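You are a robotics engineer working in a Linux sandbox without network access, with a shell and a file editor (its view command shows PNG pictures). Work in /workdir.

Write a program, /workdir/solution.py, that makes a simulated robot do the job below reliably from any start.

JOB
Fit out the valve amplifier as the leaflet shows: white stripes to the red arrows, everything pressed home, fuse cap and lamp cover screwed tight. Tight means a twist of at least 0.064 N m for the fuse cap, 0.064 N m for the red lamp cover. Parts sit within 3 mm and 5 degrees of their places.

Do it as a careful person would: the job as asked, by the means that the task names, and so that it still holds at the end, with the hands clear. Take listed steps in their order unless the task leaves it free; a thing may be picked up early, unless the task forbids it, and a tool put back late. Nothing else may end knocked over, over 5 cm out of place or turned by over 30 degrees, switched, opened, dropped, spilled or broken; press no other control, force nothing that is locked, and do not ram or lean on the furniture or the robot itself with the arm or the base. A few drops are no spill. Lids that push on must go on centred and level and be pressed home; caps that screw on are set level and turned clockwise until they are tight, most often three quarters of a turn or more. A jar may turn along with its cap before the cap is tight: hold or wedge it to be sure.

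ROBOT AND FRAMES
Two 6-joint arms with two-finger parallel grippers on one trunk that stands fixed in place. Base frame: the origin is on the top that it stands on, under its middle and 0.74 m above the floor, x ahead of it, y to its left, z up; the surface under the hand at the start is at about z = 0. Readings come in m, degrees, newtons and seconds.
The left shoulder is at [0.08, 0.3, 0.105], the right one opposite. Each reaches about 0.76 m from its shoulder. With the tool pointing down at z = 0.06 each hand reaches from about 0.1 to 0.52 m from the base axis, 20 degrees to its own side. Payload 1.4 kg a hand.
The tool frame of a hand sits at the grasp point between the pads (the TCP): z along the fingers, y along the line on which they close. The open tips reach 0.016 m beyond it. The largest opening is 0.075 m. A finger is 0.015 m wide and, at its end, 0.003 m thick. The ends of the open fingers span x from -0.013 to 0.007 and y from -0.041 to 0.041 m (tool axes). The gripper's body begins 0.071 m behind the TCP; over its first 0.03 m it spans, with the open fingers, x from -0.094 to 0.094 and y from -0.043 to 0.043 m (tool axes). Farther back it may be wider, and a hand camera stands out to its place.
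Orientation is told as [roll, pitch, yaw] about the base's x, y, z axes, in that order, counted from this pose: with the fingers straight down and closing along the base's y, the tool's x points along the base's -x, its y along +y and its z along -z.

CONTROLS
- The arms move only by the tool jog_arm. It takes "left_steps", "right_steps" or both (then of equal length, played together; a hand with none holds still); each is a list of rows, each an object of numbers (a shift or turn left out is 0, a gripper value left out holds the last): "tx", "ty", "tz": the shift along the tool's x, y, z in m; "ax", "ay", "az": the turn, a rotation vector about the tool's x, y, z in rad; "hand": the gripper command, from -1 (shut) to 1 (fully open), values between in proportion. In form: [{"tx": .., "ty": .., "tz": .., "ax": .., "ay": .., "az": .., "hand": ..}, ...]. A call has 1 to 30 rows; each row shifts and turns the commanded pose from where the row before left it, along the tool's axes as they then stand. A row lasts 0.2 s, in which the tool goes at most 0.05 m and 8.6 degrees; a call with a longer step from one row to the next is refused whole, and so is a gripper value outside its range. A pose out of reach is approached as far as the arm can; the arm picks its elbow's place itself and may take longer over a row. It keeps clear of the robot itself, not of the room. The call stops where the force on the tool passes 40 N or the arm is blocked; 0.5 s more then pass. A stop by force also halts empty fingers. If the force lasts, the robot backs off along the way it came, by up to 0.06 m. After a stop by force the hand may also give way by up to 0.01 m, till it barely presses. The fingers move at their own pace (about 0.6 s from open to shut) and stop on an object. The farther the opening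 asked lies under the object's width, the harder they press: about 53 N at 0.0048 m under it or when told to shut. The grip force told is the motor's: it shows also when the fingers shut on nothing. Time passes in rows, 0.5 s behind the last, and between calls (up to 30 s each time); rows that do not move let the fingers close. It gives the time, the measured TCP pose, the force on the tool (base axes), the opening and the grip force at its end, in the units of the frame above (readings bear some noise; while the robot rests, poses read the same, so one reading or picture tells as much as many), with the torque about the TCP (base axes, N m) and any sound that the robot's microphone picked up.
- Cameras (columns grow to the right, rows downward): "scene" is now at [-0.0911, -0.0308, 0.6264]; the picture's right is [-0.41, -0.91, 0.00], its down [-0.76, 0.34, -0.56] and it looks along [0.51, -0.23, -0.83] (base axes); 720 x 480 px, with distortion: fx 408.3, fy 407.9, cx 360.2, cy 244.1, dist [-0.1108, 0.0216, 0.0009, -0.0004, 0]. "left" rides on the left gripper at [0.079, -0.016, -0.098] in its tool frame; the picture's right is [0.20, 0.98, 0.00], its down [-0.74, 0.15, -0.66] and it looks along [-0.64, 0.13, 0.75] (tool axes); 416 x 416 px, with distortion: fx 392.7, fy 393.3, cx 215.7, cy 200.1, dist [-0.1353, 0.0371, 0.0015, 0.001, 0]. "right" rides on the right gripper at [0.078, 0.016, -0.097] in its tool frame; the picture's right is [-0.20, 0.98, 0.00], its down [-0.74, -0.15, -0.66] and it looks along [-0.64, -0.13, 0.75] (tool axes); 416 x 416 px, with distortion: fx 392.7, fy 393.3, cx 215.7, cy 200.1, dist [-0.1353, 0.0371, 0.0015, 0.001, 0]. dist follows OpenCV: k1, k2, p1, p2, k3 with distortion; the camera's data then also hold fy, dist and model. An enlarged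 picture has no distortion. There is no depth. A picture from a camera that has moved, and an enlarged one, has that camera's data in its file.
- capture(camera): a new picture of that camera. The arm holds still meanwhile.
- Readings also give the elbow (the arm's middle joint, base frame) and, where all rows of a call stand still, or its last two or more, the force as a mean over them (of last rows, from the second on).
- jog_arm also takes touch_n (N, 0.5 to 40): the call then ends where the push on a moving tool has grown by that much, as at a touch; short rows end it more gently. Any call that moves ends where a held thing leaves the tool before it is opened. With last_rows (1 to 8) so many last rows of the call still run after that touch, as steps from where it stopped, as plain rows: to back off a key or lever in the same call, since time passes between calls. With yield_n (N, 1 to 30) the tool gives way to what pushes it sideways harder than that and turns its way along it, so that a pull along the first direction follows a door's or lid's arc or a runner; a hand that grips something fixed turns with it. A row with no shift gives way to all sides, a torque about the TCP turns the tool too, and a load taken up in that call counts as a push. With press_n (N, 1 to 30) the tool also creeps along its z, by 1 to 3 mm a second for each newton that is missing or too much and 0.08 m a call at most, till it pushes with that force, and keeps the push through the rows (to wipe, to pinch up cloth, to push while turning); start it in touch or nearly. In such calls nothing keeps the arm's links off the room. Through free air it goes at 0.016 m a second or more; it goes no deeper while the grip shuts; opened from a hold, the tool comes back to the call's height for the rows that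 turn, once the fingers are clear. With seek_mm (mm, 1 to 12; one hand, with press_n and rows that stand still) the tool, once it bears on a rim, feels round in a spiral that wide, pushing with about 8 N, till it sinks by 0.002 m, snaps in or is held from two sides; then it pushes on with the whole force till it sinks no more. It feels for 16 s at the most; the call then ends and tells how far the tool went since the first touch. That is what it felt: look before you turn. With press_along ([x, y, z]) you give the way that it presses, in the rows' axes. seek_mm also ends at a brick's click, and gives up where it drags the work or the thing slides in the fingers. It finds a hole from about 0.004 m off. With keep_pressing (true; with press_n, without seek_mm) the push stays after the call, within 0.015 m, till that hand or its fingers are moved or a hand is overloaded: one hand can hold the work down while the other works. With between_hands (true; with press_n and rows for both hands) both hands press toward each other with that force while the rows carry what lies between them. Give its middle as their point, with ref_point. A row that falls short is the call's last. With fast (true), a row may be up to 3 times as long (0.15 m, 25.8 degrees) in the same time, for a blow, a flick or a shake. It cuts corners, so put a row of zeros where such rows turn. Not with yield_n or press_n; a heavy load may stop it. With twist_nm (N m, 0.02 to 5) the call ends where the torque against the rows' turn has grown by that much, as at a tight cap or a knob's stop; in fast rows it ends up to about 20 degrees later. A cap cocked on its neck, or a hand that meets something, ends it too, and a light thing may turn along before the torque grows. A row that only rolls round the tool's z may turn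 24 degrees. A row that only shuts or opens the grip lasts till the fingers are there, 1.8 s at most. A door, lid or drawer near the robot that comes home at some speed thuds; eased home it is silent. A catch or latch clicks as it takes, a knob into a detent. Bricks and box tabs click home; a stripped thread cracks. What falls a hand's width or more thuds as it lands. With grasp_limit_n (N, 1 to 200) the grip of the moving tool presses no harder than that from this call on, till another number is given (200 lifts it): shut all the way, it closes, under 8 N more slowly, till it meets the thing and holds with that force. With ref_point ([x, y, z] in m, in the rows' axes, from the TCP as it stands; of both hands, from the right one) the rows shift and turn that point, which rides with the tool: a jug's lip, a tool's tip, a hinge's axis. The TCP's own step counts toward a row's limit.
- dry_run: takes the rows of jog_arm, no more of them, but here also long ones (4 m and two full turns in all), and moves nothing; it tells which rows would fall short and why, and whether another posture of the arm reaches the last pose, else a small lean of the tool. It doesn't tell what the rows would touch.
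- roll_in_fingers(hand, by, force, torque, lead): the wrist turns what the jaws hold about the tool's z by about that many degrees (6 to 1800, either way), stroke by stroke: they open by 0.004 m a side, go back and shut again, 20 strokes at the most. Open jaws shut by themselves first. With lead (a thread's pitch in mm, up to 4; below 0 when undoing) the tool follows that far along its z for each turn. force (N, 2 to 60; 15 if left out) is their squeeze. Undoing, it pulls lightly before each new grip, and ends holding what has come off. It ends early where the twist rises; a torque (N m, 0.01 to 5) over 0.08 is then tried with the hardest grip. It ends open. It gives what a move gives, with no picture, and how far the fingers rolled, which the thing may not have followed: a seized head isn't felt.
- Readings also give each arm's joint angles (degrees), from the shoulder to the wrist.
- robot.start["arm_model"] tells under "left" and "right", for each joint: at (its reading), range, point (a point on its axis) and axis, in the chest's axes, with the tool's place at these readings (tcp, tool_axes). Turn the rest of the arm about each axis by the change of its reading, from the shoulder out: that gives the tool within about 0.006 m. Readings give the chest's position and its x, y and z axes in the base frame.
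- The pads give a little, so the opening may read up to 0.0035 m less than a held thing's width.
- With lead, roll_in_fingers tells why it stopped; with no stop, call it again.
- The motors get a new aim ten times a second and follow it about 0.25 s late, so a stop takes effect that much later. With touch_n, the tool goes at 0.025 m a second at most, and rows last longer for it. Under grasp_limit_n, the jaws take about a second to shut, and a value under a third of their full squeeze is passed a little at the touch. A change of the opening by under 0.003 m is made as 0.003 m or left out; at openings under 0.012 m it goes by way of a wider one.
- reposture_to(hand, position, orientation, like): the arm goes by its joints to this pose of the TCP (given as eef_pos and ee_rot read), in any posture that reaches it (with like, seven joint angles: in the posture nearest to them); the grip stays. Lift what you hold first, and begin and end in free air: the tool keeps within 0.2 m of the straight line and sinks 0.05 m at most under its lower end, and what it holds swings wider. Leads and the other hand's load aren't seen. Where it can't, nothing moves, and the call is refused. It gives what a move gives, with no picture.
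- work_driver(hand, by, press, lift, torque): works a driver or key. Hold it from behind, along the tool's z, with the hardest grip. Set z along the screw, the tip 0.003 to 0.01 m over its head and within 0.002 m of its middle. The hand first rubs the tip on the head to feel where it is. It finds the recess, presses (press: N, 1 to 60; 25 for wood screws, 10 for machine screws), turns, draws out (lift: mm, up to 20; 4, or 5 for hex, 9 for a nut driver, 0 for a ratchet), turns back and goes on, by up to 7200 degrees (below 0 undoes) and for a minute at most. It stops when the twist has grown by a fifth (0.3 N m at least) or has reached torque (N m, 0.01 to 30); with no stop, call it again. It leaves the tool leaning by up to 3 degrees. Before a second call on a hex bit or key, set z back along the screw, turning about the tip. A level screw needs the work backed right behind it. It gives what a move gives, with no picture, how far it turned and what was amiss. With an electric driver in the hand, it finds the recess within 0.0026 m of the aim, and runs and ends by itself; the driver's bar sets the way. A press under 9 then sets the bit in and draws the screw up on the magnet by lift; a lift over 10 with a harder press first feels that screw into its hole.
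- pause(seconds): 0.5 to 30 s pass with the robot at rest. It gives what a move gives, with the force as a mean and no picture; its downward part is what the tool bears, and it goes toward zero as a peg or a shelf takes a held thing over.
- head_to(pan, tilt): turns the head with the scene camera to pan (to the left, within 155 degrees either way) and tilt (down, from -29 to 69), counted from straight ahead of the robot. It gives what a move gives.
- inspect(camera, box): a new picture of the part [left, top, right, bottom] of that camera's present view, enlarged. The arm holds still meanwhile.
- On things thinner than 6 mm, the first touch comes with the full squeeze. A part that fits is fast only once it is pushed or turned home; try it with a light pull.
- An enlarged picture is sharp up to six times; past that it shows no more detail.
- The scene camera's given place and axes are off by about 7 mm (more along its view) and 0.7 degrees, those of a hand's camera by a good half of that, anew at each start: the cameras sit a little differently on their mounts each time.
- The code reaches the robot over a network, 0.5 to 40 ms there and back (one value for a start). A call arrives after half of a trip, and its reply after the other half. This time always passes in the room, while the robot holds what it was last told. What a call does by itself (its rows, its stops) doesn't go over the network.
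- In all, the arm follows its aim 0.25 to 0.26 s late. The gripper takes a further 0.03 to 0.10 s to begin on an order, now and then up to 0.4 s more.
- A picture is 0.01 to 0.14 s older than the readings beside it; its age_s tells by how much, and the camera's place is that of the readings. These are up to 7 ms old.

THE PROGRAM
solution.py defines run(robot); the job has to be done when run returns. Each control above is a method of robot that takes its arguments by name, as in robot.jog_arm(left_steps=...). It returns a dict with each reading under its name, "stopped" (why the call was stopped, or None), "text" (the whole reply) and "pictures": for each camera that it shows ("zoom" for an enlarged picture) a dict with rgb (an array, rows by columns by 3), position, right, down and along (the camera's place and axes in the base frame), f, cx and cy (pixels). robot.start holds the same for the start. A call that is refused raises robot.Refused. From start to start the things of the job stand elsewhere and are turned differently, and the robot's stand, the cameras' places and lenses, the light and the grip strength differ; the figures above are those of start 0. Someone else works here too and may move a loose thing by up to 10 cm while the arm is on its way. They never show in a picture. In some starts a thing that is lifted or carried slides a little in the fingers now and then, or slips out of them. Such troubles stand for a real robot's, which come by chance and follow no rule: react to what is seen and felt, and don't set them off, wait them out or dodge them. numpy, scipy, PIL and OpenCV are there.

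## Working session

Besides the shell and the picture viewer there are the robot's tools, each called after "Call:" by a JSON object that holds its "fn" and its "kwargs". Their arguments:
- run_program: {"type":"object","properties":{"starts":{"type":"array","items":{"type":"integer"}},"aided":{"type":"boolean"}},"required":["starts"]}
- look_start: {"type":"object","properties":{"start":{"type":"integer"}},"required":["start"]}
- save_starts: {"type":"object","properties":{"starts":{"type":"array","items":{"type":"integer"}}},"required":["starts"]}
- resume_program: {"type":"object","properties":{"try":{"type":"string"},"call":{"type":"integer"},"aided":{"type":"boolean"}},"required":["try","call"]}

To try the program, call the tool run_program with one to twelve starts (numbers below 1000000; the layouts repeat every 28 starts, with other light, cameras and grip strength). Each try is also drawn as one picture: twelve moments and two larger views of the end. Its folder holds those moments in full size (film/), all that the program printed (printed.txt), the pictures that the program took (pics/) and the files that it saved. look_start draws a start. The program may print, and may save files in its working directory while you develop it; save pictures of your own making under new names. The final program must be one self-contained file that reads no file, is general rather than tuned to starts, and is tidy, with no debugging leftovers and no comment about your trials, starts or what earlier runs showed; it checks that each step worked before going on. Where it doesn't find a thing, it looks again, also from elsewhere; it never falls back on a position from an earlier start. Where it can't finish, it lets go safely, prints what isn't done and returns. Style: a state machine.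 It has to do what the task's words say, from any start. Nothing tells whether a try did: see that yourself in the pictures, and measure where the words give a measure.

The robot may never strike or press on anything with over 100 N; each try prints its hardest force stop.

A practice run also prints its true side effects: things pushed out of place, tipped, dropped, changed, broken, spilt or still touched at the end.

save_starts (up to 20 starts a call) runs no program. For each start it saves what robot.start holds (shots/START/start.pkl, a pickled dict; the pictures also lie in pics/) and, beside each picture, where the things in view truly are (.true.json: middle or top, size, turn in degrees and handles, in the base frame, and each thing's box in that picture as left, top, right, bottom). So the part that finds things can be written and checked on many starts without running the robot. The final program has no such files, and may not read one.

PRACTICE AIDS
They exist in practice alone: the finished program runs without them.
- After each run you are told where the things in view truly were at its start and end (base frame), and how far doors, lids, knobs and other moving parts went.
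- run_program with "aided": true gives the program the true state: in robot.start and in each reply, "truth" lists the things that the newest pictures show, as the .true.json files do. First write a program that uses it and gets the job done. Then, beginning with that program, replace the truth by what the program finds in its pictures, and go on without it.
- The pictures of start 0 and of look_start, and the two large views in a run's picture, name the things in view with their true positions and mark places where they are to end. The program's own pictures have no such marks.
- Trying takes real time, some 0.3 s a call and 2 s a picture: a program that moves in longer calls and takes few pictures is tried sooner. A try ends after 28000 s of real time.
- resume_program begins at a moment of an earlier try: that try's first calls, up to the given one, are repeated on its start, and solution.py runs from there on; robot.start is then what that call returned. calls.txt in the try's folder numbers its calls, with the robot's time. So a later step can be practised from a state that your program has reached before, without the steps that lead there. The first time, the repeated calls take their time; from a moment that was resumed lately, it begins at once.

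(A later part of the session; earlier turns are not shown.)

```bash
cd /workdir; cat src/85_hands.py; cat src/30_rig.py
```

```text
# ----------------------------------------------------------------------------
# Taking parts, putting them down and fitting them
# ----------------------------------------------------------------------------

SCREWING_SQUEEZE, TIGHT_TWIST, THREAD_ANGLE = 40.0, 0.17, 3.1 * 360 * DEG
LIGHT_PUSH, PUSHES_IN_HAND, PUSHES_ON_TOP = 2.0, (9, 18, 23), (18, 25, 30, 34)
TRIES_ASIDE = (0.0, 0.0, 0.6, -0.6, 0.0)


class Hands:
    """The work of the hand that holds a part."""

    def __init__(self, rig, bench, arms, eyes):
        self.rig, self.bench, self.arms, self.eyes = rig, bench, arms, eyes
        self.opening, self.width = FULL_OPENING, 0.0

    def settle_at(self, tool):
        """Glides to a pose; where the arm comes to rest too far off it, it draws back a little and comes again, better aimed."""
        rig, side, aside = self.rig, self.arms.side, 0 * UP
        lead, back = rig.lead_toward(side, tool), 0.008 * unit(rig.tool(side)[:3, 3] - tool[:3, 3])
        rig.glide(side, tool, 0.06, lead)
        for _ in range(3):
            miss = rig.tool(side)[:3, 3] - tool[:3, 3]
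            aside = np.clip(aside - miss / 2, -0.004, 0.004)
            joints = joints_for(side, shifted(tool, aside + np.outer((1, 1, 0.4, 0), back)))
            if np.linalg.norm(miss) < 0.002 or np.isnan(joints).any():
                return
            rig.jog(side, joints + np.outer((0, 0, 1, 1), lead))

    def ease_to(self, tool):
        self.rig.glide(self.arms.side, tool, 0.04, self.rig.lead_toward(self.arms.side, tool))

    def come_to(self, pick):
        """Brings the open hand from just short of a hold into it."""
        rig, side = self.rig, pick.side
        self.opening = pick.opening
        if abs(rig.aim[side] - pick.opening) > 0.002:
            rig.set_fingers(side, pick.opening)
        rig.glide(side, shifted(pick.tool, 0.7 * pick.way))
        self.settle_at(pick.tool)

    def take(self, part, pick):
        rig, arms, side = self.rig, self.arms, pick.side
        self.come_to(pick)
        rig.set_fingers(side, 0.0)
        grip, height = pinched(part.kind, inverse(rig.tool(side)) @ part.frame)
        self.width = rig.width(side)
        narrowest = 2 * part.kind.radius_at(height + np.array([-0.006, 0.006])).min() - 0.0037
        if not max(narrowest, 0.6 * part.kind.radius) < self.width < pick.opening - 0.003:
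            raise Mistaken(f"the fingers did not close on the {part.kind.name}")
        arms.held, arms.grip, part.handled, rig.heard = part, grip, True, ""

    def holds(self):
        return self.arms.held is not None and self.rig.width(self.arms.side) > 0.6 * self.width

    def make_sure_of_hold(self):
        if not self.holds():
            raise Trouble(f"the {self.arms.held.kind.name} has slipped out of the fingers")

    def foot(self):
        return apply(self.rig.tool(self.arms.side), self.arms.grip[:3, 3])

    def push(self, force):
        return self.rig.push(self.arms.side, self.arms.grip[:3, 3], force)

    def lift(self, straight):
        """Draws the part straight up by so much, or else takes the best way into the clear; it is let go if it is stuck."""
        rig, side, part, start = self.rig, self.arms.side, self.arms.held, self.foot()[2]
        tool = rig.tool(side)
        way = straight * UP if straight else way_off(rig.calibration, self.arms.router(side, self.width), tool, HOVER)[0]
        rig.glide(side, shifted(tool, way), 0.06)
        if self.foot()[2] < start + straight - 0.012 and self.push(-PUSHES_IN_HAND[-1]) < start + 0.006:
            self.arms.follow()
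            self.let_go()
            raise Stuck(f"the {part.kind.name} is stuck")
        self.arms.follow()
        self.make_sure_of_hold()
        part.seat = None

    def let_go(self):
        rig, arms, part = self.rig, self.arms, self.arms.held
        rig.ease(arms.side)
        rig.set_fingers(arms.side, self.opening)
        arms.held = None
        self.back_off(part)

    def back_off(self, part):
        rig, side = self.rig, self.arms.side
        tool = rig.tool(side)
        way, _ = way_from(rig.calibration, self.bench, part, side, self.opening, tool)
        rig.glide(side, shifted(tool, way))

    def shove(self, part, pick, stroke):
        """Pushes a part along with the fingertips, for as long as it gives way."""
        rig, side, way, length = self.rig, pick.side, unit(stroke), np.linalg.norm(stroke) + RUN_UP
        self.come_to(pick)
        for along in np.linspace(0, length, 2 + int(length / 0.02))[1:]:
            rig.glide(side, shifted(pick.tool, along * way), 0.05)
            gone = (rig.tool(side) - pick.tool)[:3, 3] @ way
            if gone < along - 0.008:
                break
        part.frame, part.examined = shifted(part.frame, max(gone - RUN_UP, 0) * way), False
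        rig.glide(side, shifted(pick.tool, (gone - 0.008) * way))
        self.back_off(part)
        if gone < length / 2:
            raise Trouble(f"the {part.kind.name} does not give way")

    def put_back(self, pick):
        """Returns what the hand holds to where it was taken."""
        if np.linalg.norm(self.rig.tool(pick.side)[:3, 3] - pick.tool[:3, 3]) > 0.05:
            self.arms.travel(pick.side, joints_for(pick.side, shifted(pick.tool, pick.way)))
        self.ease_to(pick.tool)
        self.arms.follow()
        self.let_go()

    def lookouts(self, place, frame):
        """Tool poses from which to aim at a place: right over it, or first drawn back if the part would hide it."""
        arms, calibration = self.arms, self.rig.calibration
        over = shifted(frame, place.lift * UP) @ inverse(arms.grip)
        if isinstance(place, (Hole, Seat)) and over[2, 0] > 0.45:
            tools = shifted(over, np.array([[0.0], [0.02]]) * UP - (0.026 + arms.held.kind.radius) * unit(over[:3, 0] * (1, 1, 0)))
            yield from tools[room_for(calibration, arms.router(arms.side, self.width), tools) > 0.005][:1]
        yield over

    def aim(self, place, frame, level=None):
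        """Looks at the held part and its place; returns the pose in which it is to end there."""
        bench, part, foot = self.bench, self.arms.held, frame[:3, 3]
        self.make_sure_of_hold()
        if isinstance(place, Rest):
            sight = self.eyes.look_in_hand(level=level)
            if isinstance(place, Hole):
                self.eyes.find_rack(sight, 0.002 if level is None else 0.004)
                self.arms.follow()
                foot = bench.hole_near(foot)
        else:
            post = np.array([*foot[:2], DECK_Z])
            sight = self.eyes.look_in_hand(post + 0.01 * np.vstack([circle(4), 2.5 * UP]), level)
            if place.holder:
                foot = foot + self.eyes.find_holder(sight, place.holder, post) - post
        keyed = isinstance(place, Seat) and part.kind.stripe
        return along_axis(frame[:3, 2], foot, (frame if keyed else part.frame)[:3, 0])

    def line_up(self, place, frame):
        """Moves the part until it shows right over its place; returns the pose in which it is to end."""
        rig, arms = self.rig, self.arms
        for _ in range(3):
            frame = self.aim(place, frame)
            column = shifted(frame @ inverse(arms.grip), np.linspace(place.lift, 0, 4)[:, None] * UP)
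            step = step_between(rig.tool(arms.side), column[0])
            room = room_for(rig.calibration, empty_hand(arms.side, self.width, self.bench.obstacles([arms.held])), column)
            if room.min() < -0.0015 or np.linalg.norm(step[3:]) > 30 * DEG:
                raise Trouble(f"the {arms.held.kind.name} sits too differently in the fingers")
            if np.linalg.norm(step[:3]) < 0.005 and np.linalg.norm(step[3:]) < 5 * DEG:
                break
            rig.glide(arms.side, column[0], lead=rig.lead_toward(arms.side, column[0]))
        return frame

    def tool_at(self, frame, height):
        """The tool's pose with the part over its own, and its foot so high."""
        return shifted(frame, (height - frame[2, 3]) * UP) @ inverse(self.arms.grip)

    def lower_in(self, place, frame, slack):
        """Lowers the part past each ledge from a hover just over it, stirring it where it is held up; returns whether it is down.

        What goes over something is always stirred on the last ledge, as that is too low to be told by the height alone.
        The heights that count as past a ledge are raised by the slack.
        """
        rig, arms = self.rig, self.arms
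        for ledge, floor in zip(place.ledges, [*np.add(place.ledges[1:], 0.004), frame[2, 3]]):
            descent = Descent(rig, arms.side, arms.grip[:3, 3], self.tool_at(frame, ledge + 0.004))
            descent.hover_at(descent.target, place.play / 2)
            height, past = descent.feel_down(ledge, floor), np.clip(floor + 0.002, ledge - 0.005, ledge - 0.002) + slack
            for anyway in (ledge == place.ledges[-1] < place.rim, False):
                if (anyway or height > past) and not rig.latches():
                    height = self.stir(frame, height, 0.001 + 3 * place.play)
            if height > past or rig.latches():
                return rig.latches() != 0
        return True

    def stir(self, frame, height, radius):
        """Draws the foot to and fro through its place in ever new directions, under a light push; returns how high it then is."""
        side, foot, middle = self.arms.side, self.arms.grip[:3, 3], self.tool_at(frame, height)
        ways = np.repeat(circle(16)[7 * np.arange(9) % 16], 3, axis=0) * np.resize([0.4, 1, 1], 27)[:, None]
        self.rig.jog(side, [bent(side, joints_for(side, shifted(middle, radius * way)), foot, LIGHT_PUSH * (0.5 * way - 1.5 * UP))
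                            for way in [*ways, 0 * UP]])
        return self.push(4 * LIGHT_PUSH)

    def slanted(self, place, frame, way, tilt, along, height):
        """The tool's pose with the part leaning by a share of the slant, and its foot so far along a way and so high."""
        turn = Rotation.from_rotvec(tilt * np.copysign(place.slant, place.slide) * np.cross(UP, way)).as_matrix()
        return pose(turn @ frame[:3, :3], np.append(frame[:2, 3], height) + along * way) @ inverse(self.arms.grip)

    def slides(self, place, frame):
        """The ways along which the arm has room to slide the part in; best are those in the arm's own plane."""
        arms, reach = self.arms, abs(place.slide)
        across = link_frames(arms.side, joints_for(arms.side, self.tool_at(frame, place.rim)))[0][:3, 1]
        router = empty_hand(arms.side, self.width, self.bench.obstacles([arms.held]))
        for line in (np.cross(UP, across), across) if reach else ():
            ways = [way for way in (line, -line) if room_for(self.rig.calibration, router, np.array(
                [self.slanted(place, frame, way, 1, along, place.rim + up) for along, up in ((-reach, 0.015), (reach / 2, -0.003))])).min() > 0.002]
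            if ways:
                return ways
        return []

    def slide_in(self, place, frame, way):
        """Draws the leaning part over the rim until its edge catches in the hole, and rights it; returns whether it is in."""
        rig, side, foot, reach = self.rig, self.arms.side, self.arms.grip[:3, 3], abs(place.slide)

        def posture(tilt, along, height, force=0 * UP):
            return bent(side, joints_for(side, self.slanted(place, frame, way, tilt, along * reach, height)), foot, force)

        top = place.rim + 0.003 + 1.5 * reach * np.sin(place.slant)
        rig.jog(side, [posture(0, 0, top + 0.003), posture(0.5, -0.5, top + 0.005)])
        descent = Descent(rig, side, foot, self.slanted(place, frame, way, 1, -reach, top))
        descent.hover_at(descent.target, reach / 3)
        rig.jog(side, descent.lead + [posture(1, -1, (top + place.rim) / 2), posture(1, -1, place.rim - 0.001),
                                      posture(1, -1, place.rim - 0.001, -LIGHT_PUSH / 2 * UP)])
        touch = min(self.foot()[2], place.rim + 0.002) - 0.001
        drawing = [posture(1, 1.4 * share - 1, touch, LIGHT_PUSH * (share * way - UP)) for share in (0.25, 0.5, 0.75, 1)]
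        righting = [posture(tilt, 0.4, touch - 0.002 * (1 - tilt), LIGHT_PUSH * (way - UP)) for tilt in (0.8, 0.6, 0.4, 0.2, 0, 0)]
        rig.jog(side, descent.lead * (1, 0, 0, 0, 1, 1) + (drawing + righting))
        height, entered = self.push(2 * LIGHT_PUSH), max(touch - 0.0028, place.rim - 0.005)
        if height > entered and np.linalg.norm((self.foot() - frame[:3, 3])[:2]) < 0.004:
            height = self.push(3 * LIGHT_PUSH)
            if height > entered and place.slide < 0:
                height = self.stir(frame, height, 0.003)
        if height > entered:
            return False
        rig.glide(side, shifted(rig.tool(side), min(frame[2, 3] - height - 0.001, -0.002) * UP), 0.025)
        down, offset = max(touch - 0.0055, frame[2, 3] + 0.003), self.foot() - frame[:3, 3]
        return self.foot()[2] < down or self.stir(shifted(frame, offset), self.foot()[2], 0.002) < down

    def touch_rim(self, place, frame):
        """Sets the part down on the rim beside the hole, to learn how high its foot is; returns whether it has met the rim."""
        rig, side = self.rig, self.arms.side
        beside_hole = shifted(frame, 2 * place.slide * unit(rig.tool(side)[:3, 1] * (1, 1, 0)))
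        descent = Descent(rig, side, self.arms.grip[:3, 3], self.tool_at(beside_hole, place.rim + 0.008))
        descent.hover_at(descent.target, 0.001)
        return descent.feel_down(place.rim, place.rim - 0.011) > place.rim - 0.008

    def feed_in(self, place, frame):
        """Gets the part into its place in light touches, with a new look after each miss; returns its pose there."""
        self.rig.heard = ""
        for attempt, aside in enumerate(TRIES_ASIDE):
            ways = self.slides(place, frame)
            if ways:
                way = ways[attempt % len(ways)]
                is_down = self.slide_in(place, shifted(frame, aside * place.slide * np.cross(UP, ways[0])), way)
            else:
                is_down = self.lower_in(place, frame, 0.0007 * attempt * (self.arms.held.kind in SCREWED))
            if is_down and (isinstance(place, Hole) or np.linalg.norm((self.foot() - frame[:3, 3])[:2]) < 0.007):
                return frame
            level = next((ledge for ledge in place.ledges if abs(min(self.foot()[2], place.rim) - ledge) < 0.004), None)
            if level is None and ways:
                self.lift(place.rim + 0.012 - self.foot()[2])
                level = place.rim if self.touch_rim(place, frame) else None
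            if level is None:
                self.lift(place.rim + 0.012 - self.foot()[2])
            frame = self.aim(place, frame, level)
        raise Trouble(f"the {self.arms.held.kind.name} does not go in")

    def put_down(self, rest, frame):
        arms, part = self.arms, self.arms.held
        if isinstance(rest, Hole):
            frame = self.feed_in(rest, self.line_up(rest, frame))
< truncated lines 268-301 >
...       frame = self.feed_in(seat, frame)
        part.seat = seat
        self.press_home(seat)
        part.frame = frame
        self.let_go()
        part.frame = shifted(frame, -seat.drop * UP)

    def press_on_top(self, part, pick):
        """Pushes a part that is in its seat with the fingertips, ever harder, till it snaps."""
        rig, side, tips = self.rig, pick.side, TIP_Z * UP
        self.opening, above = pick.opening, shifted(pick.tool, 0.006 * UP)
        rig.glide(side, shifted(above, 0.007 * UP))
        descent = Descent(rig, side, tips, above)
        descent.hover_at(above, 0.001)
        descent.sink(0.009)
        is_there = rig.push(side, tips, 9) > part.point(part.kind.length)[2] - 0.007
        for force in PUSHES_ON_TOP:
            if is_there and rig.latches() < 1:
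                rig.push(side, tips, force)
        rig.ease(side)
        rig.glide(side, shifted(rig.tool(side), 0.008 * UP))
        self.back_off(part)
        if not is_there:
            raise Mistaken(f"no {part.kind.name} is under the fingertips")

    def twist_after(self, side, postures):
        """Turns what the fingers hold; returns the torque that this takes, which is endless where they skid round it."""
        try:
            self.rig.jog(side, postures, fast=True)
        except Trouble:
            if "left the tool" in str(self.rig.reply["stopped"]):
                return np.inf
            raise
        return self.rig.twist(side)

    def screw_tight(self, part, pick, arc):
        """Turns a cap clockwise in strokes along an arc of tool poses, till its thread is used up and it is tight twice running.

        The twist that counts as tight is the one asked for and the friction of the wrist on top. Returns whether it came to that.
        """
        rig, side = self.rig, pick.side
        ahead, back = joints_for(side, shifted(arc, -0.003 * UP)), joints_for(side, arc)
        self.come_to(pick)
        turned, twists, stretches = 0.0, [], np.array_split(np.arange(len(arc))[::-2][::-1], 1 + len(arc) // 12)
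        while turned < 2 * THREAD_ANGLE:
            rig.set_fingers(side, 0.0, SCREWING_SQUEEZE)
            if rig.width(side) < 0.0135:
                raise Mistaken(f"no {part.kind.name} is between the fingers")
            twists.append(max([self.twist_after(side, ahead[rows]) for rows in stretches]))
            turned += (len(arc) - 1) * ARC_STEP
            rig.set_fingers(side, pick.opening)
            if turned > THREAD_ANGLE and min(twists[-2:]) > TIGHT_TWIST:
                self.back_off(part)
                return True
            rig.jog(side, np.concatenate([back[::-3], back[[0, 0]]]), fast=True)
        return False

# ----------------------------------------------------------------------------
# The robot, moved in true (calibrated) poses
# ----------------------------------------------------------------------------

FULL_OPENING = 0.075
ROW_SECONDS = 0.2
JOINT_LAG, MOST_BEND = 0.2 * DEG, 11 * DEG
STIFFNESS = np.array([85.0, 85.0, 85.0, 12.0, 12.0, 12.0])
ROW_KEYS = ("tx", "ty", "tz", "ax", "ay", "az")
ROW_LIMITS = np.array([0.049, 8.4 * DEG])


def straight_poses(start, end, count):
    """Evenly spaced poses after the start, up to the end."""
    step = step_between(start, end)
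    shares = np.arange(1, count + 1)[:, None] / count
    return start @ pose(Rotation.from_rotvec(shares * step[3:]).as_matrix(), shares * step[:3])


def rows_through(poses):
    return [dict(zip(ROW_KEYS, map(float, step))) for step in step_between(np.array(poses[:-1]), np.array(poses[1:]))]


def bent(side, joints, point, force):
    """What the soft arm has to be told, so that in this posture a point of the tool exerts that force."""
    return joints + slopes(lambda posture: apply(tool_pose(side, posture), point), joints)[1].T @ force / STIFFNESS


class Rig:
    """The arms, the head and the cameras."""

    def __init__(self, robot):
        self.robot, self.reply = robot, robot.start
        self.calibration = Calibration(robot.start)
        self.commanded = {side: read_tool(robot.start, side) for side in SIDES}
        self.lenses = {name: Picture(name, data) for name, data in robot.start["pictures"].items()}
        self.aim = {side: FULL_OPENING for side in SIDES}
        self.adrift, self.heard = set(), ""

    def call(self, control, **arguments):
        try:
            reply = getattr(self.robot, control)(**arguments)
        except self.robot.Refused as refusal:
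            raise Trouble(f"{control} was refused: {refusal}") from None
        self.heard += "".join(line for line in reply["text"].splitlines() if line.startswith("heard"))
        if "left_eef_pos" in reply:
            self.reply = reply
            for side in SIDES:
                self.calibration.arm_moved(side, self.read_joints(side))
        return reply

    def read_joints(self, side):
        joints = joints_for(side, read_tool(self.reply, side), TOLD_ROOTS)
        told = np.array(self.reply[side + "_joint angles"])[[0, 1, 3, 4, 5, 6]] * DEG
        return joints if np.all(abs(joints - told) < 1 * DEG) else told

    def joints(self, side):
        return self.calibration.true_joints(side, self.read_joints(side))

    def told_joints(self, side):
        """The true posture that the arm has been told to take."""
        return self.calibration.true_joints(side, joints_for(side, self.commanded[side], TOLD_ROOTS))

    def tool(self, side):
        return tool_pose(side, self.joints(side))

    def width(self, side):
        return self.reply[side + "_width"]

    def latches(self):
        """How many more snaps than pops have been heard."""
        return self.heard.count("snap") - self.heard.count("pop")

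    def popped(self):
        return "pop" in self.heard

    def twist(self, side):
        """The torque on the tool about the upright."""
        return self.reply[side + "_ft_torque"][2]

    # Looking

    def turn_head(self, point):
        offset = point - self.lenses["scene"].told[:3, 3]
        tilt = np.arctan2(-offset[2], np.hypot(offset[0], offset[1]))
        self.call("head_to", pan=float(np.clip(heading(offset) / DEG, -150, 150)), tilt=float(np.clip(tilt / DEG, -25, 68)))
        self.calibration.head_moved()
        return self.look("scene")

    def look(self, camera):
        picture = Picture(camera, self.call("capture", camera=camera)["pictures"][camera])
        self.calibration.locate(picture)
        self.lenses[camera] = picture
        return picture

    def lens(self, camera):
        """The camera as it stands now, for telling where things will show."""
        lens = self.lenses[camera]
        view = Picture.__new__(Picture)
        view.__dict__.update(lens.__dict__)
        if camera != "scene":
            view.told = read_tool(self.reply, camera) @ self.calibration.nominal_mount[camera]
        self.calibration.locate(view)
        return view

    def look_closely(self, camera, points, border=0.01):
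        """An enlarged picture of these points, or None if they are out of view."""
        lens, points = self.lens(camera), np.reshape(points, (-1, 3))
        pixels = lens.project(points)
        if pixels.min() < -2000 or not lens.holds(pixels.mean(0), 4):
            return None
        half = (np.ptp(pixels, axis=0) / 2 + border / lens.scale_at(points.mean(0)))
        half = np.maximum(half, lens.size / 12)
        middle = (pixels.min(0) + pixels.max(0)) / 2
        low, high = np.maximum(middle - half, 0), np.minimum(middle + half, lens.size - 1)
        if np.all(high - low > 0.8 * lens.size):
            return self.look(camera)
        reply = self.call("inspect", camera=camera, box=[int(round(v)) for v in (*low, *high)])
        picture = Picture(camera, reply["pictures"]["zoom"])
        self.calibration.locate(picture)
        return picture

    # Moving

    def jog(self, side, joints, opening=None, **options):
        """Runs through true postures, one for each row. The fingers narrow in the first row or widen in the last."""
        joints = np.reshape(joints, (-1, 6))
        if np.isnan(joints).any():
            raise Trouble("a pose is out of reach")
        anchors = np.unique(np.r_[np.arange(0, len(joints), 5), len(joints) - 1])
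        errors = np.array([joints[k] - self.calibration.read_joints(side, joints[k]) for k in anchors])
        errors = np.column_stack([np.interp(np.arange(len(joints)), anchors, column) for column in errors.T])
        poses, limits = [self.commanded[side]], ROW_LIMITS * (3 if options.get("fast") else 1)
        for target in tool_pose(side, np.clip(joints - errors, JOINT_LOW, JOINT_HIGH), TOLD_ROOTS):
            sizes = np.linalg.norm(step_between(poses[-1], target).reshape(2, 3), axis=1)
            poses += list(straight_poses(poses[-1], target, 1 + int(max(sizes / limits))))
        rows = rows_through(poses)
        if opening is not None:
            rows[0 if opening < self.aim[side] else -1]["hand"] = self.grip_command(side, opening)
        for first in range(0, len(rows), 30):
            reply = self.call("jog_arm", **{side + "_steps": rows[first:first + 30]}, **options)
            if reply["stopped"] or "out of reach" in reply["text"]:
                self.commanded[side] = read_tool(reply, side)
                self.adrift.add(side)
                if reply["stopped"]:
                    raise Trouble(f"the {side} arm has stopped: {reply['stopped']}")
                self.relax(side)
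                if np.any(np.linalg.norm(step_between(self.commanded[side], poses[-1]).reshape(2, 3), axis=1) > (0.004, 3 * DEG)):
                    raise Astray(f"a pose is out of the {side} arm's reach")
                return
        self.commanded[side] = poses[-1]

    def would_reach(self, side, tool):
        """Whether the robot lets the tool come to a pose, however near to its own body that is."""
        joints = joints_for(side, shifted(tool, 0.002 * unit(arm_root(side) * (1, 1, 0) - tool[:3, 3])))
        if np.isnan(joints).any() or own_arm_gaps(side, joints)[0] > 0.005:
            return True
        way = np.linspace(self.read_joints(side), self.calibration.read_joints(side, joints), 5)[1:]
        rows = rows_through([self.commanded[side], *tool_pose(side, way, TOLD_ROOTS)])
        return "no clear posture" not in self.call("dry_run", **{side + "_steps": rows})["text"]

    def relax(self, side):
        """Where the commanded pose is in doubt, makes it exactly that in which the arm stands, as soon as the robot allows that."""
        if side in self.adrift:
            told, reply = read_tool(self.reply, side), self.reply
            with contextlib.suppress(Trouble):
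                self.call("reposture_to", hand=side, position=reply[side + "_eef_pos"], orientation=reply[side + "_ee_rot"])
                self.commanded[side] = told
                self.adrift.remove(side)

    def grip_command(self, side, opening):
        self.aim[side] = float(np.clip(opening, 0, FULL_OPENING))
        return 2 * self.aim[side] / FULL_OPENING - 1

    def set_fingers(self, side, opening, squeeze=200.0):
        if self.call("jog_arm", **{side + "_steps": [{"hand": self.grip_command(side, opening)}]}, grasp_limit_n=squeeze)["stopped"]:
            self.adrift.add(side)
        self.relax(side)

    def glide(self, side, target, speed=0.08, lead=0.0):
        """Moves the tool in a straight line; the lead is added to the joints to make up for their lag."""
        start = self.tool(side)
        step = step_between(start, target)
        count = int(np.ceil(max(np.linalg.norm(step[:3]) / (speed * ROW_SECONDS), np.linalg.norm(step[3:]) / (6 * DEG), 1)))
        self.jog(side, joints_for(side, straight_poses(start, target, count)) + lead)

    def lead_toward(self, side, target):
        """By how much the joints have to be told past a pose to get there."""
        return JOINT_LAG * np.clip((joints_for(side, target) - self.joints(side)) / JOINT_LAG, -1, 1)

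    def push(self, side, point, force):
        """Bends the soft arm so that a point of the tool pushes straight down; returns how high the point then is."""
        told, goal = self.told_joints(side), bent(side, self.joints(side), point, -UP * force)
        try:
            self.jog(side, told + np.array([0.4, 0.75, 1, 1])[:, None] * (goal - told))
        except Trouble:
            self.relax(side)
        return apply(self.tool(side), point)[2]

    def most_push(self, side, point):
        """The hardest such push under which the wrist does not give too much."""
        joints = self.joints(side)
        return MOST_BEND / abs(bent(side, joints, point, -UP) - joints).max()

    def ease(self, side):
        """Takes the push off the arm."""
        self.jog(side, np.linspace(self.told_joints(side), self.joints(side), 3)[1:])


class Descent:
    """Brings a point of the tool exactly over a place and lowers it from there.

    Friction leaves each joint short of its aim by a steady amount if it always comes from
    the same side, so each approach starts a little higher and learns from the one before.
    """

    def __init__(self, rig, side, point, target):
        self.rig, self.side, self.point, self.target = rig, side, point, target
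        run_up = joints_for(side, shifted(target, 0.007 * UP)) - joints_for(side, target)
        self.run_up = np.copysign(np.maximum(abs(run_up), 0.7 * DEG), run_up)
        self.lead = -JOINT_LAG * np.sign(self.run_up)

    def miss(self):
        return apply(self.rig.tool(self.side), self.point) - apply(self.target, self.point)

    def hover_at(self, target, tolerance):
        self.target, goal = target, joints_for(self.side, target)
        for _ in range(4):
            self.rig.jog(self.side, [goal + self.run_up] * 2 + [goal + share * self.run_up + self.lead for share in (0.4, 0)])
            self.lead = np.clip(self.lead + goal - self.rig.joints(self.side), -6 * JOINT_LAG, 6 * JOINT_LAG)
            if np.linalg.norm(self.miss()[:2]) < tolerance:
                return

    def sink(self, depth, speed=0.02):
        """Goes down by so much; returns how far the point has stayed above that."""
        start, self.target = self.target, shifted(self.target, -depth * UP)
        poses = straight_poses(start, self.target, int(np.ceil(max(abs(depth) / (speed * ROW_SECONDS), 1))))
        self.rig.jog(self.side, joints_for(self.side, poses) + self.lead)
        return self.miss()[2]

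    def feel_down(self, rim, level):
        """Lowers the point in short steps past a rim, till it is held up or at the level; returns how high it then is."""
        for stop in np.unique(np.maximum(rim - np.r_[0.004, np.arange(0.009, 0.08, 0.01)], level - 0.001))[::-1]:
            short = self.sink(max(apply(self.target, self.point)[2] - stop, 0), 0.02 if stop > rim - 0.01 else 0.05)
            if short > 0.0028 and self.sink(0.0025) - short > 0.0012:
                break
        return apply(self.rig.tool(self.side), self.point)[2]
```

```bash
cd /workdir; cat src/50_parts.py; cat dev/symb.py
```

```text
# ----------------------------------------------------------------------------
# The parts and the bench
# ----------------------------------------------------------------------------

@dataclass(eq=False)
class Kind:
    """A sort of part, round about its z, with the foot at z = 0. The tables are in mm.

    body:     (height, radius) along its outside
    look:     (height, radius, colour) along the surface that shows, each colour for the stretch up to there
    mark:     colour and height of the patch by which it is spotted
    holds:    the heights at which it can be pinched
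    stripe:   the heights between which its white stripe lies
    """

    name: str
    count: int
    body: list
    look: list
    mark: tuple
    holds: tuple
    stripe: tuple = None

    def __post_init__(self):
        self.heights, self.radii = np.array(self.body).T * MM
        self.length, self.radius = self.heights[-1], self.radii.max()
        self.least = 0.42 if self.stripe else 0.5 if self.length > 0.05 else 0.55

    def radius_at(self, height):
        return np.interp(height, self.heights, self.radii)

    def from_ends(self, height):
        return np.minimum(height, self.length - height)


def valve(name, count, colour, base_top, glass, plates, holds):
    """A valve: pins, a striped base, and clear glass with grey plates and a silvered dome inside."""
    low, high, radius = plates
    top = glass[-1][0]
    look = [(2, 0, None), (2, 9.8, None), (14, 9.8, "grey" if colour == "black" else None), (14, 14, colour), (base_top, 14, colour),
            (base_top, 5, None), (low, 5, None), (low, radius, "grey"), (high, radius, "grey"), (high, 5, "grey"), (top - 9, 5, None),
            (top - 9, 10, None), (top - 4, 8, "grey"), (top - 2, 0, "grey"), (base_top, 14, None)]
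    look += [(height, width - 0.4, "glass") for height, width in glass]
    return Kind(name, count, [(0, 10), (13.9, 10), (14, 14.2), (base_top, 14.2)] + glass, look, (colour, 24), holds,
                (17, base_top - 2))


TALL = valve("tall valve", 2, "black", 33, [(37, 16), (90, 16), (97, 12), (100, 5)], (43, 81, 10.5), (52, 66, 80))
RECTIFIER = valve("rectifier valve", 1, "red", 36, [(78, 19), (96, 13), (106, 12.5), (112, 5)], (47, 92, 9.5), (26, 76, 103))
SHORT = valve("short valve", 3, "brown", 33, [(35, 13.6), (67, 13.6), (73, 10), (76, 4)], (43, 58, 9.5), (25, 46, 58))
CAPACITOR = Kind("blue capacitor", 2, [(0, 10), (13.9, 10), (14, 14.2), (27.9, 14.2), (28, 17), (80, 17), (82, 15)],
                 [(2, 0, None), (2, 9.8, None), (14, 9.8, None), (14, 14.2, "black"), (28, 14.2, "black"), (28, 16, "blue"),
                  (29, 17, "blue"), (80, 17, "blue"), (82, 15, "blue"), (82, 13.5, "blue"), (82, 0, "metal")], ("blue", 55),
                 (42, 56, 70), (16, 26))
SHIELD = Kind("valve shield", 3, [(0, 17.5), (68, 17.2), (70, 15.5)],
              [(68, 0, None), (68, 16.3, "grey"), (0, 16.5, "inside"), (0, 17.5, "steel"), (68, 17.2, "steel"), (70, 15.5, "steel"),
               (70, 7.5, "steel"), (70, 0, "inside")], ("pale", 35), (22, 40, 56))
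KNOB = Kind("cream knob", 4, [(0, 11.5), (2.9, 11.5), (3, 9.6), (17, 8.3)],
            [(9, 0, None), (9, 3, None), (0, 3, None), (0, 11.5, "cream"), (3, 11.5, "cream"), (3, 9.6, "cream"),
             (16, 8.4, "cream"), (17, 7.6, "cream"), (17, 0, "cream")], ("cream", 10), (9, 12))
COVER = Kind("red lamp cover", 1, [(0, 10), (10, 10), (14, 8.3), (19, 7.8), (23, 5.3), (25, 1)],
             [(20, 0, None), (20, 7, "dark"), (0, 7, "dark"), (0, 9.8, "red"), (10, 9.6, "red"), (14, 8.2, "red"),
              (19, 7.7, "red"), (22, 6.2, "red"), (24, 3.8, "red"), (25, 0, "red")], ("red", 12), (7, 16))
CAP = Kind("fuse cap", 1, [(0, 10), (18, 10)],
           [(15, 0, None), (15, 7, "black"), (0, 7, "black"), (0, 9.7, "black"), (16, 9.5, "black"), (18, 8, "black"), (18, 0, "black")],
           ("black", 9), (9, 13))
BULB = Kind("pilot bulb", 1, [(0, 4.3), (12, 4.3), (22, 4.6), (26, 2)],
            [(0, 0, None), (0, 4.3, "brass"), (12, 4.3, "brass"), (14, 4.6, "cream"), (22, 4.6, "cream"), (24.8, 3.2, "cream"),
             (26, 0, "cream")], ("cream", 20), (19,))
FUSE = Kind("white fuse", 1, [(0, 3), (32, 3)],
            [(0, 0, None), (0, 3.1, "grey"), (6, 3.1, "grey"), (6, 2.9, None), (26, 2.9, "pale"), (26, 3.1, None), (32, 3.1, "grey"),
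             (32, 0, "grey")], ("pale", 22), (27,))
KINDS = [CAPACITOR, SHORT, RECTIFIER, COVER, KNOB, SHIELD, BULB, TALL, CAP, FUSE]
STANDERS, SCREWED = (KNOB, CAP, BULB, FUSE), (CAP, COVER)

FUSE_IN_STAND = Kind("fuse in its stand", 1, [(0, 9), (12, 9), (12.1, 3), (32, 3)],
                     [(0, 9, None), (12, 9, "dark"), (12, 4, "dark"), (12, 2.9, None), (26, 2.9, "pale"), (26, 3.1, None),
                      (32, 3.1, "grey"), (32, 0, "grey")], None, ())
FUSE_POST = Kind("fuse holder", 1, [(0, 9.5), (24, 6.6)],
                 [(0, 9.5, None), (17.5, 9.5, "black"), (17.5, 6.6, "black"), (23, 6.6, None), (24, 6.2, "steel"), (24, 3.5, "steel"),
                  (24, 0, "black")], None, ())
LAMP_POST = Kind("lamp holder", 1, [(0, 9.5), (12, 6.5)],
                 [(0, 9.5, None), (6, 9.5, "steel"), (6, 6.5, "steel"), (12, 6.5, "steel"), (12, 0, "steel")], None, ())
SOCKET = Kind("valve socket", 8, [(0, 15.8), (3.5, 15.8)], [], None, ())
SHAFT = Kind("knob shaft", 4, [(0, 5.5), (13, 3)], [], None, ())

STRIPE_ANGLES = np.arange(180) * 2 * DEG


def resting_frame(foot, axis):
    """A frame for a part that has just been found: the raised stripe of a lying valve is mostly to one side."""
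    return along_axis(axis, foot, (-1, 0, 0) if abs(axis[2]) > 0.8 else np.cross(UP, axis))


@dataclass(eq=False)
class Part:
    """A part; the x of its frame points to where its stripe is or most likely is.

    It is fitted if it is to stay in the seat that it is in.
    """

    kind: Kind
    frame: np.ndarray
    quality: float = 0.0
    seat: "Seat" = None
    fitted: bool = False
    oriented: bool = False
    examined: bool = False
    handled: bool = False
    safe: bool = False
    setbacks: int = 0
    shunned: list = field(default_factory=list)
    stripe_seen: bool = False
    no_stripe: np.ndarray = field(default_factory=lambda: np.zeros(len(STRIPE_ANGLES), bool))

    def point(self, height):
        return self.frame[:3, 3] + np.multiply.outer(height, self.frame[:3, 2])

    @property
    def middle(self):
        return self.point(self.kind.length / 2)

    @property
    def stands(self):
        return abs(self.frame[2, 2]) > 0.8

    @property
    def is_tipped(self):
        return self.stands and abs(self.frame[2, 2]) < np.cos(9 * DEG)

    def move_to(self, foot, axis):
        """Takes a new pose and keeps the spin, unless the part is turned end for end."""
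        if axis @ self.frame[:3, 2] > 0:
            self.frame = along_axis(axis, foot, self.frame[:3, 0])
        else:
            self.frame, self.stripe_seen, self.no_stripe = resting_frame(foot, axis), False, np.zeros_like(self.no_stripe)

    @property
    def sure(self):
        return self.handled or self.quality > self.kind.least

    @property
    def suspect(self):
        """Whether so many tries to take it have failed that it may not be there at all."""
        return not self.handled and self.setbacks >= 2

    @property
    def in_rack(self):
        return bool(self.kind.stripe) and self.stands and abs(self.frame[2, 3] - RACK_FOOT) < 0.006

    @property
    def in_stand(self):
        return self.kind is FUSE and self.stands and abs(self.frame[2, 3] - TRAY_TOP) < 0.003

    @property
    def depth(self):
        """How far it has to be drawn straight up to come free."""
        return self.seat.rim - self.seat.level + 0.011 if self.seat else 0.025 * (self.in_rack or self.in_stand)

    def dislike(self, side, joints):
        """A cost for postures near those in which something has gone wrong with this part."""
        return sum(2.5 * np.exp(-(sweep(joints, bad) / 3) ** 2) for arm, bad in self.shunned if arm == side)

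    def corners(self):
        return np.concatenate([solid.corners() for solid in self.solids()])

    def solids(self):
        kind = self.kind
        if kind.stripe:
            return [cylinder(self.frame, 0.0142, 0.002, 0.04), cylinder(self.frame, kind.radius, 0.028, kind.length)]
        return [cylinder(self.frame, kind.radius, 0, kind.length)]

    def spheres(self):
        """Spheres (x, y, z, radius) that fill the part, in its own frame."""
        kind, spheres = self.kind, []
        ball = min(kind.radius / 2, 0.006)
        for height in np.linspace(ball, kind.length - ball, 2 + int(kind.length / 0.022)):
            out = max(kind.radius_at(height) - ball, 0)
            spheres += [(out * x, out * y, height, ball) for x, y, _ in circle(6)]
        return np.array(spheres)


DECK_MIDDLE, DECK_HALF = (0.004, -0.002), (0.095, 0.19)
FUSE_HOLDER, LAMP_HOLDER = (-0.0637, -0.086), (-0.0637, -0.148)
RACK_HALF, RACK_TOP, RACK_FOOT = (0.124, 0.062), 0.022, 0.008
RACK_HOLES = [(x, y) for x in (-0.093, -0.031, 0.031, 0.093) for y in (-0.031, 0.031)]
TRAY_HALF, TRAY_TOP = (0.124, 0.07), 0.008
FUSE_STANDS, STAND_TOP = [(-0.092, 0.04), (-0.092, -0.006)], 0.02
LEAFLET_LEAN, LEAFLET_HEIGHT, LEAFLET_HALF = 30 * DEG, 0.305, 0.21
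MAT = (-0.405, -0.5), (0.375, 0.55)


def on_mat(site, points, border=0.0):
    flat = apply(inverse(site), points)[..., :2]
    return np.all((flat > np.add(MAT[0], border)) & (flat < np.subtract(MAT[1], border)), -1)


def beside(frame, half, points):
    """How far points lie beside a board."""
    return np.linalg.norm(np.maximum(abs(apply(inverse(frame), points)[..., :2]) - half, 0), axis=-1)


class Bench:
    """The chassis, what stands round it, and the parts that are known.

    The site is where the chassis was first seen. The deck counts as ground once a part has been lost.
    """

    def __init__(self, chassis):
        self.site, self.chassis, self.parts, self.has_lost = chassis, chassis, [], False
        self.rack, self.tray = chassis @ flat_pose(0.02, 0.288, 0), chassis @ flat_pose(0.02, -0.3, 0)
        self.leaflet = chassis @ flat_pose(0.18, -0.002, 0)

    @property
    def deck(self):
        return self.chassis @ flat_pose(*DECK_MIDDLE, 0)

    def move_chassis(self, chassis):
        """Takes a better pose of the chassis, and with it of what is so far only known by it."""
        change, self.site, self.chassis = chassis @ inverse(self.site), chassis, chassis
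        self.rack, self.tray, self.leaflet = change @ self.rack, change @ self.tray, change @ self.leaflet

    def push_chassis(self, chassis):
        """Takes the pose to which the chassis has been pushed, with all that is on it."""
        for part in self.parts:
            if beside(self.deck, DECK_HALF, part.middle) == 0 and part.middle[2] > DECK_Z:
                part.frame = chassis @ inverse(self.chassis) @ part.frame
        self.chassis = chassis

    def fixtures(self):
        """What both hides things and stands in the way."""
        chassis = self.chassis
        sheet = self.leaflet @ pose(axis_turn(1, LEAFLET_LEAN))
        return trunk_solids() + [
            box(self.deck, (-DECK_HALF[0], -DECK_HALF[1], -0.1), (*DECK_HALF, DECK_Z)),
            box(chassis, (0.042, -0.181, 0), (0.087, -0.093, 0.124)), box(chassis, (0.042, 0.131, 0), (0.091, 0.184, 0.105)),
            cylinder(chassis, 0.0095, 0, 0.075, FUSE_HOLDER), cylinder(chassis, 0.0066, 0, 0.081, FUSE_HOLDER),
            cylinder(chassis, 0.0095, 0, 0.0625, LAMP_HOLDER), cylinder(chassis, 0.0066, 0, 0.069, LAMP_HOLDER),
            box(self.rack, (-RACK_HALF[0], -RACK_HALF[1], -0.1), (*RACK_HALF, RACK_TOP)),
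            box(self.tray, (-TRAY_HALF[0], -TRAY_HALF[1], -0.1), (*TRAY_HALF, TRAY_TOP)),
            box(sheet, (0, -LEAFLET_HALF, 0), (0.004, LEAFLET_HALF, LEAFLET_HEIGHT)),
            cylinder(self.site, 0.095, -0.1, 0.03, (0.095, 0.505))]

    def obstacles(self, without=()):
        site = self.site
        room = [box(site, (-1, MAT[0][1] - 0.2, 0), (1, MAT[0][1] - 0.005, 1.5)), box(site, (MAT[1][0], -1, 0), (0.6, 1.5, 1.5)),
                box(self.leaflet, (0.06, -LEAFLET_HALF, 0), (0.2, LEAFLET_HALF, 0.1)),
                box(site, (0.1, 0.68, 0), (0.4, 1.2, 0.28)), cylinder(site, 0.06, 0, 0.075, (0.095, 0.505))]
        room += [cylinder(self.chassis, 0.003, 0, 0.069, shaft) for shaft in SHAFTS]
        room += [cylinder(self.tray, 0.009, 0, STAND_TOP, stand) for stand in FUSE_STANDS]
        return self.fixtures() + room + [solid for part in self.parts if part not in without for solid in part.solids()]

    def without(self, part):
        bench = copy.copy(self)
        bench.parts = [other for other in self.parts if other is not part]
        return bench

    def missing(self, kind):
        return sum(part.kind is kind and part.sure and not part.suspect for part in self.parts) < kind.count

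    def loose(self, kind=None):
        return [part for part in self.parts if not part.fitted and kind in (None, part.kind)]

    def part_in(self, seat):
        return next((part for part in self.parts if part.seat is seat), None)

    def move_rack(self, rack):
        for part in self.parts:
            if part.in_rack:
                part.frame = rack @ inverse(self.rack) @ part.frame
        self.rack = rack

    def ground(self, sight, pixels):
        """Where the rays of these pixels meet the ground."""
        places = sight.picture.on_level(pixels, 0.001)
        for frame, half, top in ((self.tray, TRAY_HALF, TRAY_TOP), (self.rack, RACK_HALF, RACK_TOP)):
            above = sight.picture.on_level(pixels, top + 0.001)
            inside = [np.all(abs(apply(inverse(frame), points)[:, :2]) < np.add(half, 0.002), 1) for points in (above, places)]
            places = np.where(np.any(inside, 0)[:, None], above, places)
        above = sight.picture.on_level(pixels, DECK_Z + 0.001)
        return np.where(self.has_lost & (beside(self.deck, DECK_HALF, above) == 0)[:, None], above, places)

    def ground_cells(self):
        """Points just above all the open ground."""
        cells = apply(self.site, level_grid(*np.transpose(MAT), 0.008, 0.015).reshape(-1, 3))
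        cells[:, 2] += np.minimum(self.level_at(cells), DECK_Z if self.has_lost else RACK_TOP)
        return cells[(gaps(self.fixtures(), cells[:, None], 0.005, floor=False) > 0) & (self.chance_of_parts(cells) > 0)]

    def chance_of_parts(self, points):
        """How likely a part is to be at these places: within an arm's reach, and hardly behind the leaflet."""
        reach = np.min([np.linalg.norm(points - arm_root(side), axis=1) for side in SIDES], 0)
        chance = (reach < 0.72) * on_mat(self.site, points, 0.015) * np.interp(points[:, 0], (0.03, 0.12), (0.0, 1.0))
        return chance * np.where(self.is_open(points), 1.0, 0.1)

    def is_open(self, points):
        """Whether these places lie over the mat, and not over the leaflet's foot."""
        flat = apply(inverse(self.leaflet), points)
        return on_mat(self.site, points) & ((flat[..., 0] < 0) | (abs(flat[..., 1]) > LEAFLET_HALF))

    def level_at(self, points):
        """The height of the mat, the tray, the rack or the deck at these places."""
        boards = ((self.tray, TRAY_HALF, TRAY_TOP), (self.rack, RACK_HALF, RACK_TOP), (self.deck, DECK_HALF, DECK_Z))
        return np.max([top * (beside(frame, half, points) == 0) for frame, half, top in boards], 0)

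    def hole_near(self, point):
        """The bottom of the rack's nearest hole."""
        holes = apply(self.rack, np.insert(RACK_HOLES, 2, RACK_FOOT, axis=1))
        return holes[np.argmin(np.linalg.norm(holes - point, axis=1))]

    def stood(self, kind, place, upright=True):
        """The foot and axis of a part that stands at that place."""
        ground = self.level_at(place)
        ground = RACK_FOOT if kind.stripe and upright and ground == RACK_TOP else ground
        return np.array([*place[:2], ground if upright else ground + kind.length]), UP if upright else -UP

    def rested(self, part, way=1):
        """The foot and axis with which a part rests that is about as it is thought to be, or else the other way round."""
        axis = way * part.frame[:3, 2]
        if part.seat or part.is_tipped:
            return part.frame[:3, 3], axis if part.is_tipped else UP
        return self.stood(part.kind, part.middle, axis[2] > 0) if part.stands else self.laid(part.kind, part.middle, heading(axis))

    def laid(self, kind, middles, headings):
        """Feet and axes of a part that has come to lie at these places, maybe with one end up on the tray."""
        level = np.stack([np.cos(headings), np.sin(headings), 0 * headings], -1)
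        along = np.union1d(kind.heights, np.linspace(0, kind.length, 9)) - kind.length / 2
        radii = kind.radius_at(along + kind.length / 2)
        off = beside(self.tray, TRAY_HALF, middles[..., None, :] + along[:, None] * level[..., None, :])
        on_tray = np.where(off < radii, TRAY_TOP + np.sqrt(np.maximum(radii ** 2 - off ** 2, 0)), 0)
        ground = self.level_at(middles)[..., None]
        least = np.maximum(radii + ground * (ground > TRAY_TOP), on_tray)
        rises = np.arange(-12, 13) * DEG * (1 if kind.length > 0.03 else 0.42)
        middle_z = (least[..., None, :] - rises[:, None] * along).max(-1)
        rise = rises[np.argmin(middle_z + 1e-4 * abs(rises), -1)]
        axes = unit(level + rise[..., None] * UP)
        return middles * (1, 1, 0) + middle_z.min(-1)[..., None] * UP - axes * kind.length / 2, axes


@dataclass(eq=False)
class Seat:
    """A place on the chassis, in the leaflet's step.

    A part's foot has to pass the ledges, of which the first is the rim, finds its way in from as far off as the play,
    and is let go at the level, from where it may still drop. The camera sees both best when the foot is
    as high as the view over the rim. Where there is a slide, the part is slid in aslant from so far off;
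    it is below zero if the part has the hole. A new survey of the mat is due after so many setbacks.
    """

    step: int
    kind: Kind
    place: tuple
    ledges: tuple
    level: float
    play: float
    snaps: bool = False
    holder: Kind = None
    view: float = 0.012
    drop: float = 0.0
    slide: float = 0.0
    slant: float = 12 * DEG
    done: bool = False
    redone: bool = False
    setbacks: int = 0
    survey_due: int = 2

    @property
    def rim(self):
        return self.ledges[0]

    @property
    def lift(self):
        return self.rim - self.level + self.view

    def frame(self, chassis):
        return chassis @ flat_pose(*self.place, np.pi, self.level)


def leaflet_seats():
    sockets = [(2, TALL, BACK_SOCKETS[0]), (2, TALL, BACK_SOCKETS[1]), (2, RECTIFIER, BACK_SOCKETS[2])]
    sockets += [(3, CAPACITOR, place) for place in FRONT_SOCKETS[3:]] + [(4, SHORT, place) for place in FRONT_SOCKETS[:3]]
    seats = [Seat(step, kind, place, (SOCKET_Z,), 0.045, 0.0013, True, SOCKET) for step, kind, place in sockets]
    seats += [Seat(5, SHIELD, place, (0.045 + SHORT.length, 0.078, SOCKET_Z), 0.055, 0.0013, True) for place in FRONT_SOCKETS[:3]]
    seats += [Seat(6, FUSE, FUSE_HOLDER, (0.081,), 0.063, 0.0005, holder=FUSE_POST, view=0.018, drop=0.006, slide=0.0022),
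              Seat(6, BULB, LAMP_HOLDER, (0.069,), 0.06, 0.0007, holder=LAMP_POST, view=0.022, drop=0.003, slide=0.0022),
              Seat(7, CAP, FUSE_HOLDER, (0.089, 0.0805), 0.078, 0.0007, holder=FUSE_POST, view=0.018),
              Seat(7, COVER, LAMP_HOLDER, (0.083, 0.07), 0.066, 0.0007, holder=LAMP_POST, view=0.018)]
    return seats + [Seat(8, KNOB, place, (0.069,), 0.059, 0.001, True, SHAFT, slide=-0.0022) for place in SHAFTS]
from data import *
KIND={k.name:k for k in KINDS}; LAY=pickle.load(open('/workdir/dev/layouts.pkl','rb'))
def bench_of(i):
    d=LAY[i]; B=Bench(d['chassis']); B.rack,B.tray,B.leaflet=d['rack'],d['tray'],d['leaflet']; B.parts=[Part(KIND[n],resting_frame(f[:3,3],f[:3,2]),stripe_seen=True) for n,f in d['parts']]
    return B,Calibration(pickle.load(open(f'/workdir/shots/{i}/start.pkl','rb')))
def future(B,seats): return [s for seat in seats if not seat.done for s in Part(seat.kind,seat.frame(B.chassis)).solids()]
class PO:
    joints=lambda s:PARK
    would_reach=lambda s,t:own_arm_gaps(s,joints_for(s,t))[0]>-.012
def leg(B,C,p,seat,seats,may):
    pl=Plan(C,B,p,[seat],future(B,seats)); pk=pl.pick(may,PO)
    if not pk or pk.cost>HOPELESS: return ('NOPICK' if not pk else 'NOPLAN(seat %.1f)'%pl.to_seat.min())+str(apply(inverse(B.chassis),p.middle)[:2]*100),None
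    grip=inverse(pk.tool)@p.frame; ch=next(pl.puts(pk.side,pk.opening,grip,may,True),None)
    if not ch: return 'NOPUT',None
    where,p.frame=ch; T=inverse(grip); lean=np.arctan2(-(spun(-heading(T[:3,1])-np.pi/2)@T)[0,2],-T[2,2])/DEG
    return '%s%s%.0f%s '%('!'*int(pk.cost>7),pk.side[0],lean,'S' if isinstance(where,Seat) else 'h' if isinstance(where,Hole) else 's' if p.stands else 'l'),where
def exposed(B,C,p,seats):
    step=min(s.step for s in seats if s.kind is p.kind)
    before=[x for s in seats if not s.done and s.step<=step and not(s.kind is p.kind and sum(q.kind is p.kind and not q.done for q in seats)==1) for x in Part(s.kind,s.frame(B.chassis)).solids()]
    if gaps(before,p.middle+[[0,0,.05]],.09,floor=False)>.05: return False
    return Reaches(C,B.obstacles([p])+before,p,[rest_of(p)[0]],grasps_of(p.kind),.3).cost.min(initial=9)>1.1
if __name__=='__main__':
  for i in map(int,sys.argv[1:]):
    B,C=bench_of(i); seats=leaflet_seats(); t0=time.time(); o=[]; legs=0
    for p in B.parts:
        if exposed(B,C,p,seats):
            t,w=leg(B,C,p,[s for s in seats if s.kind is p.kind][0],seats,False); legs+=1; o.append('*'+p.kind.name[:4]+':'+t.strip())
    for seat in seats:
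        parts=[p for p in B.parts if p.kind is seat.kind and not p.fitted]
        if not parts: o.append('-'); continue
        picks=[Plan(C,B,p,[seat],future(B,seats)).pick(True,PO) for p in parts]
        k=min(range(len(parts)),key=lambda k:picks[k].cost if picks[k] else 99); p=parts[k]; txt=seat.kind.name.split()[0][:4]+seat.kind.name.split()[1][:2]+':'
        for n in range(6):
            t,where=leg(B,C,p,seat,seats,True); txt+=t; legs+=1
            if not isinstance(where,Rest): break
        else: txt+='LOOP'
        p.frame=seat.frame(B.chassis); p.fitted=seat.done=True; o.append(txt.strip())
    print(i,'legs',legs,'%.0fs'%(time.time()-t0),'|'.join(o),flush=True)
```

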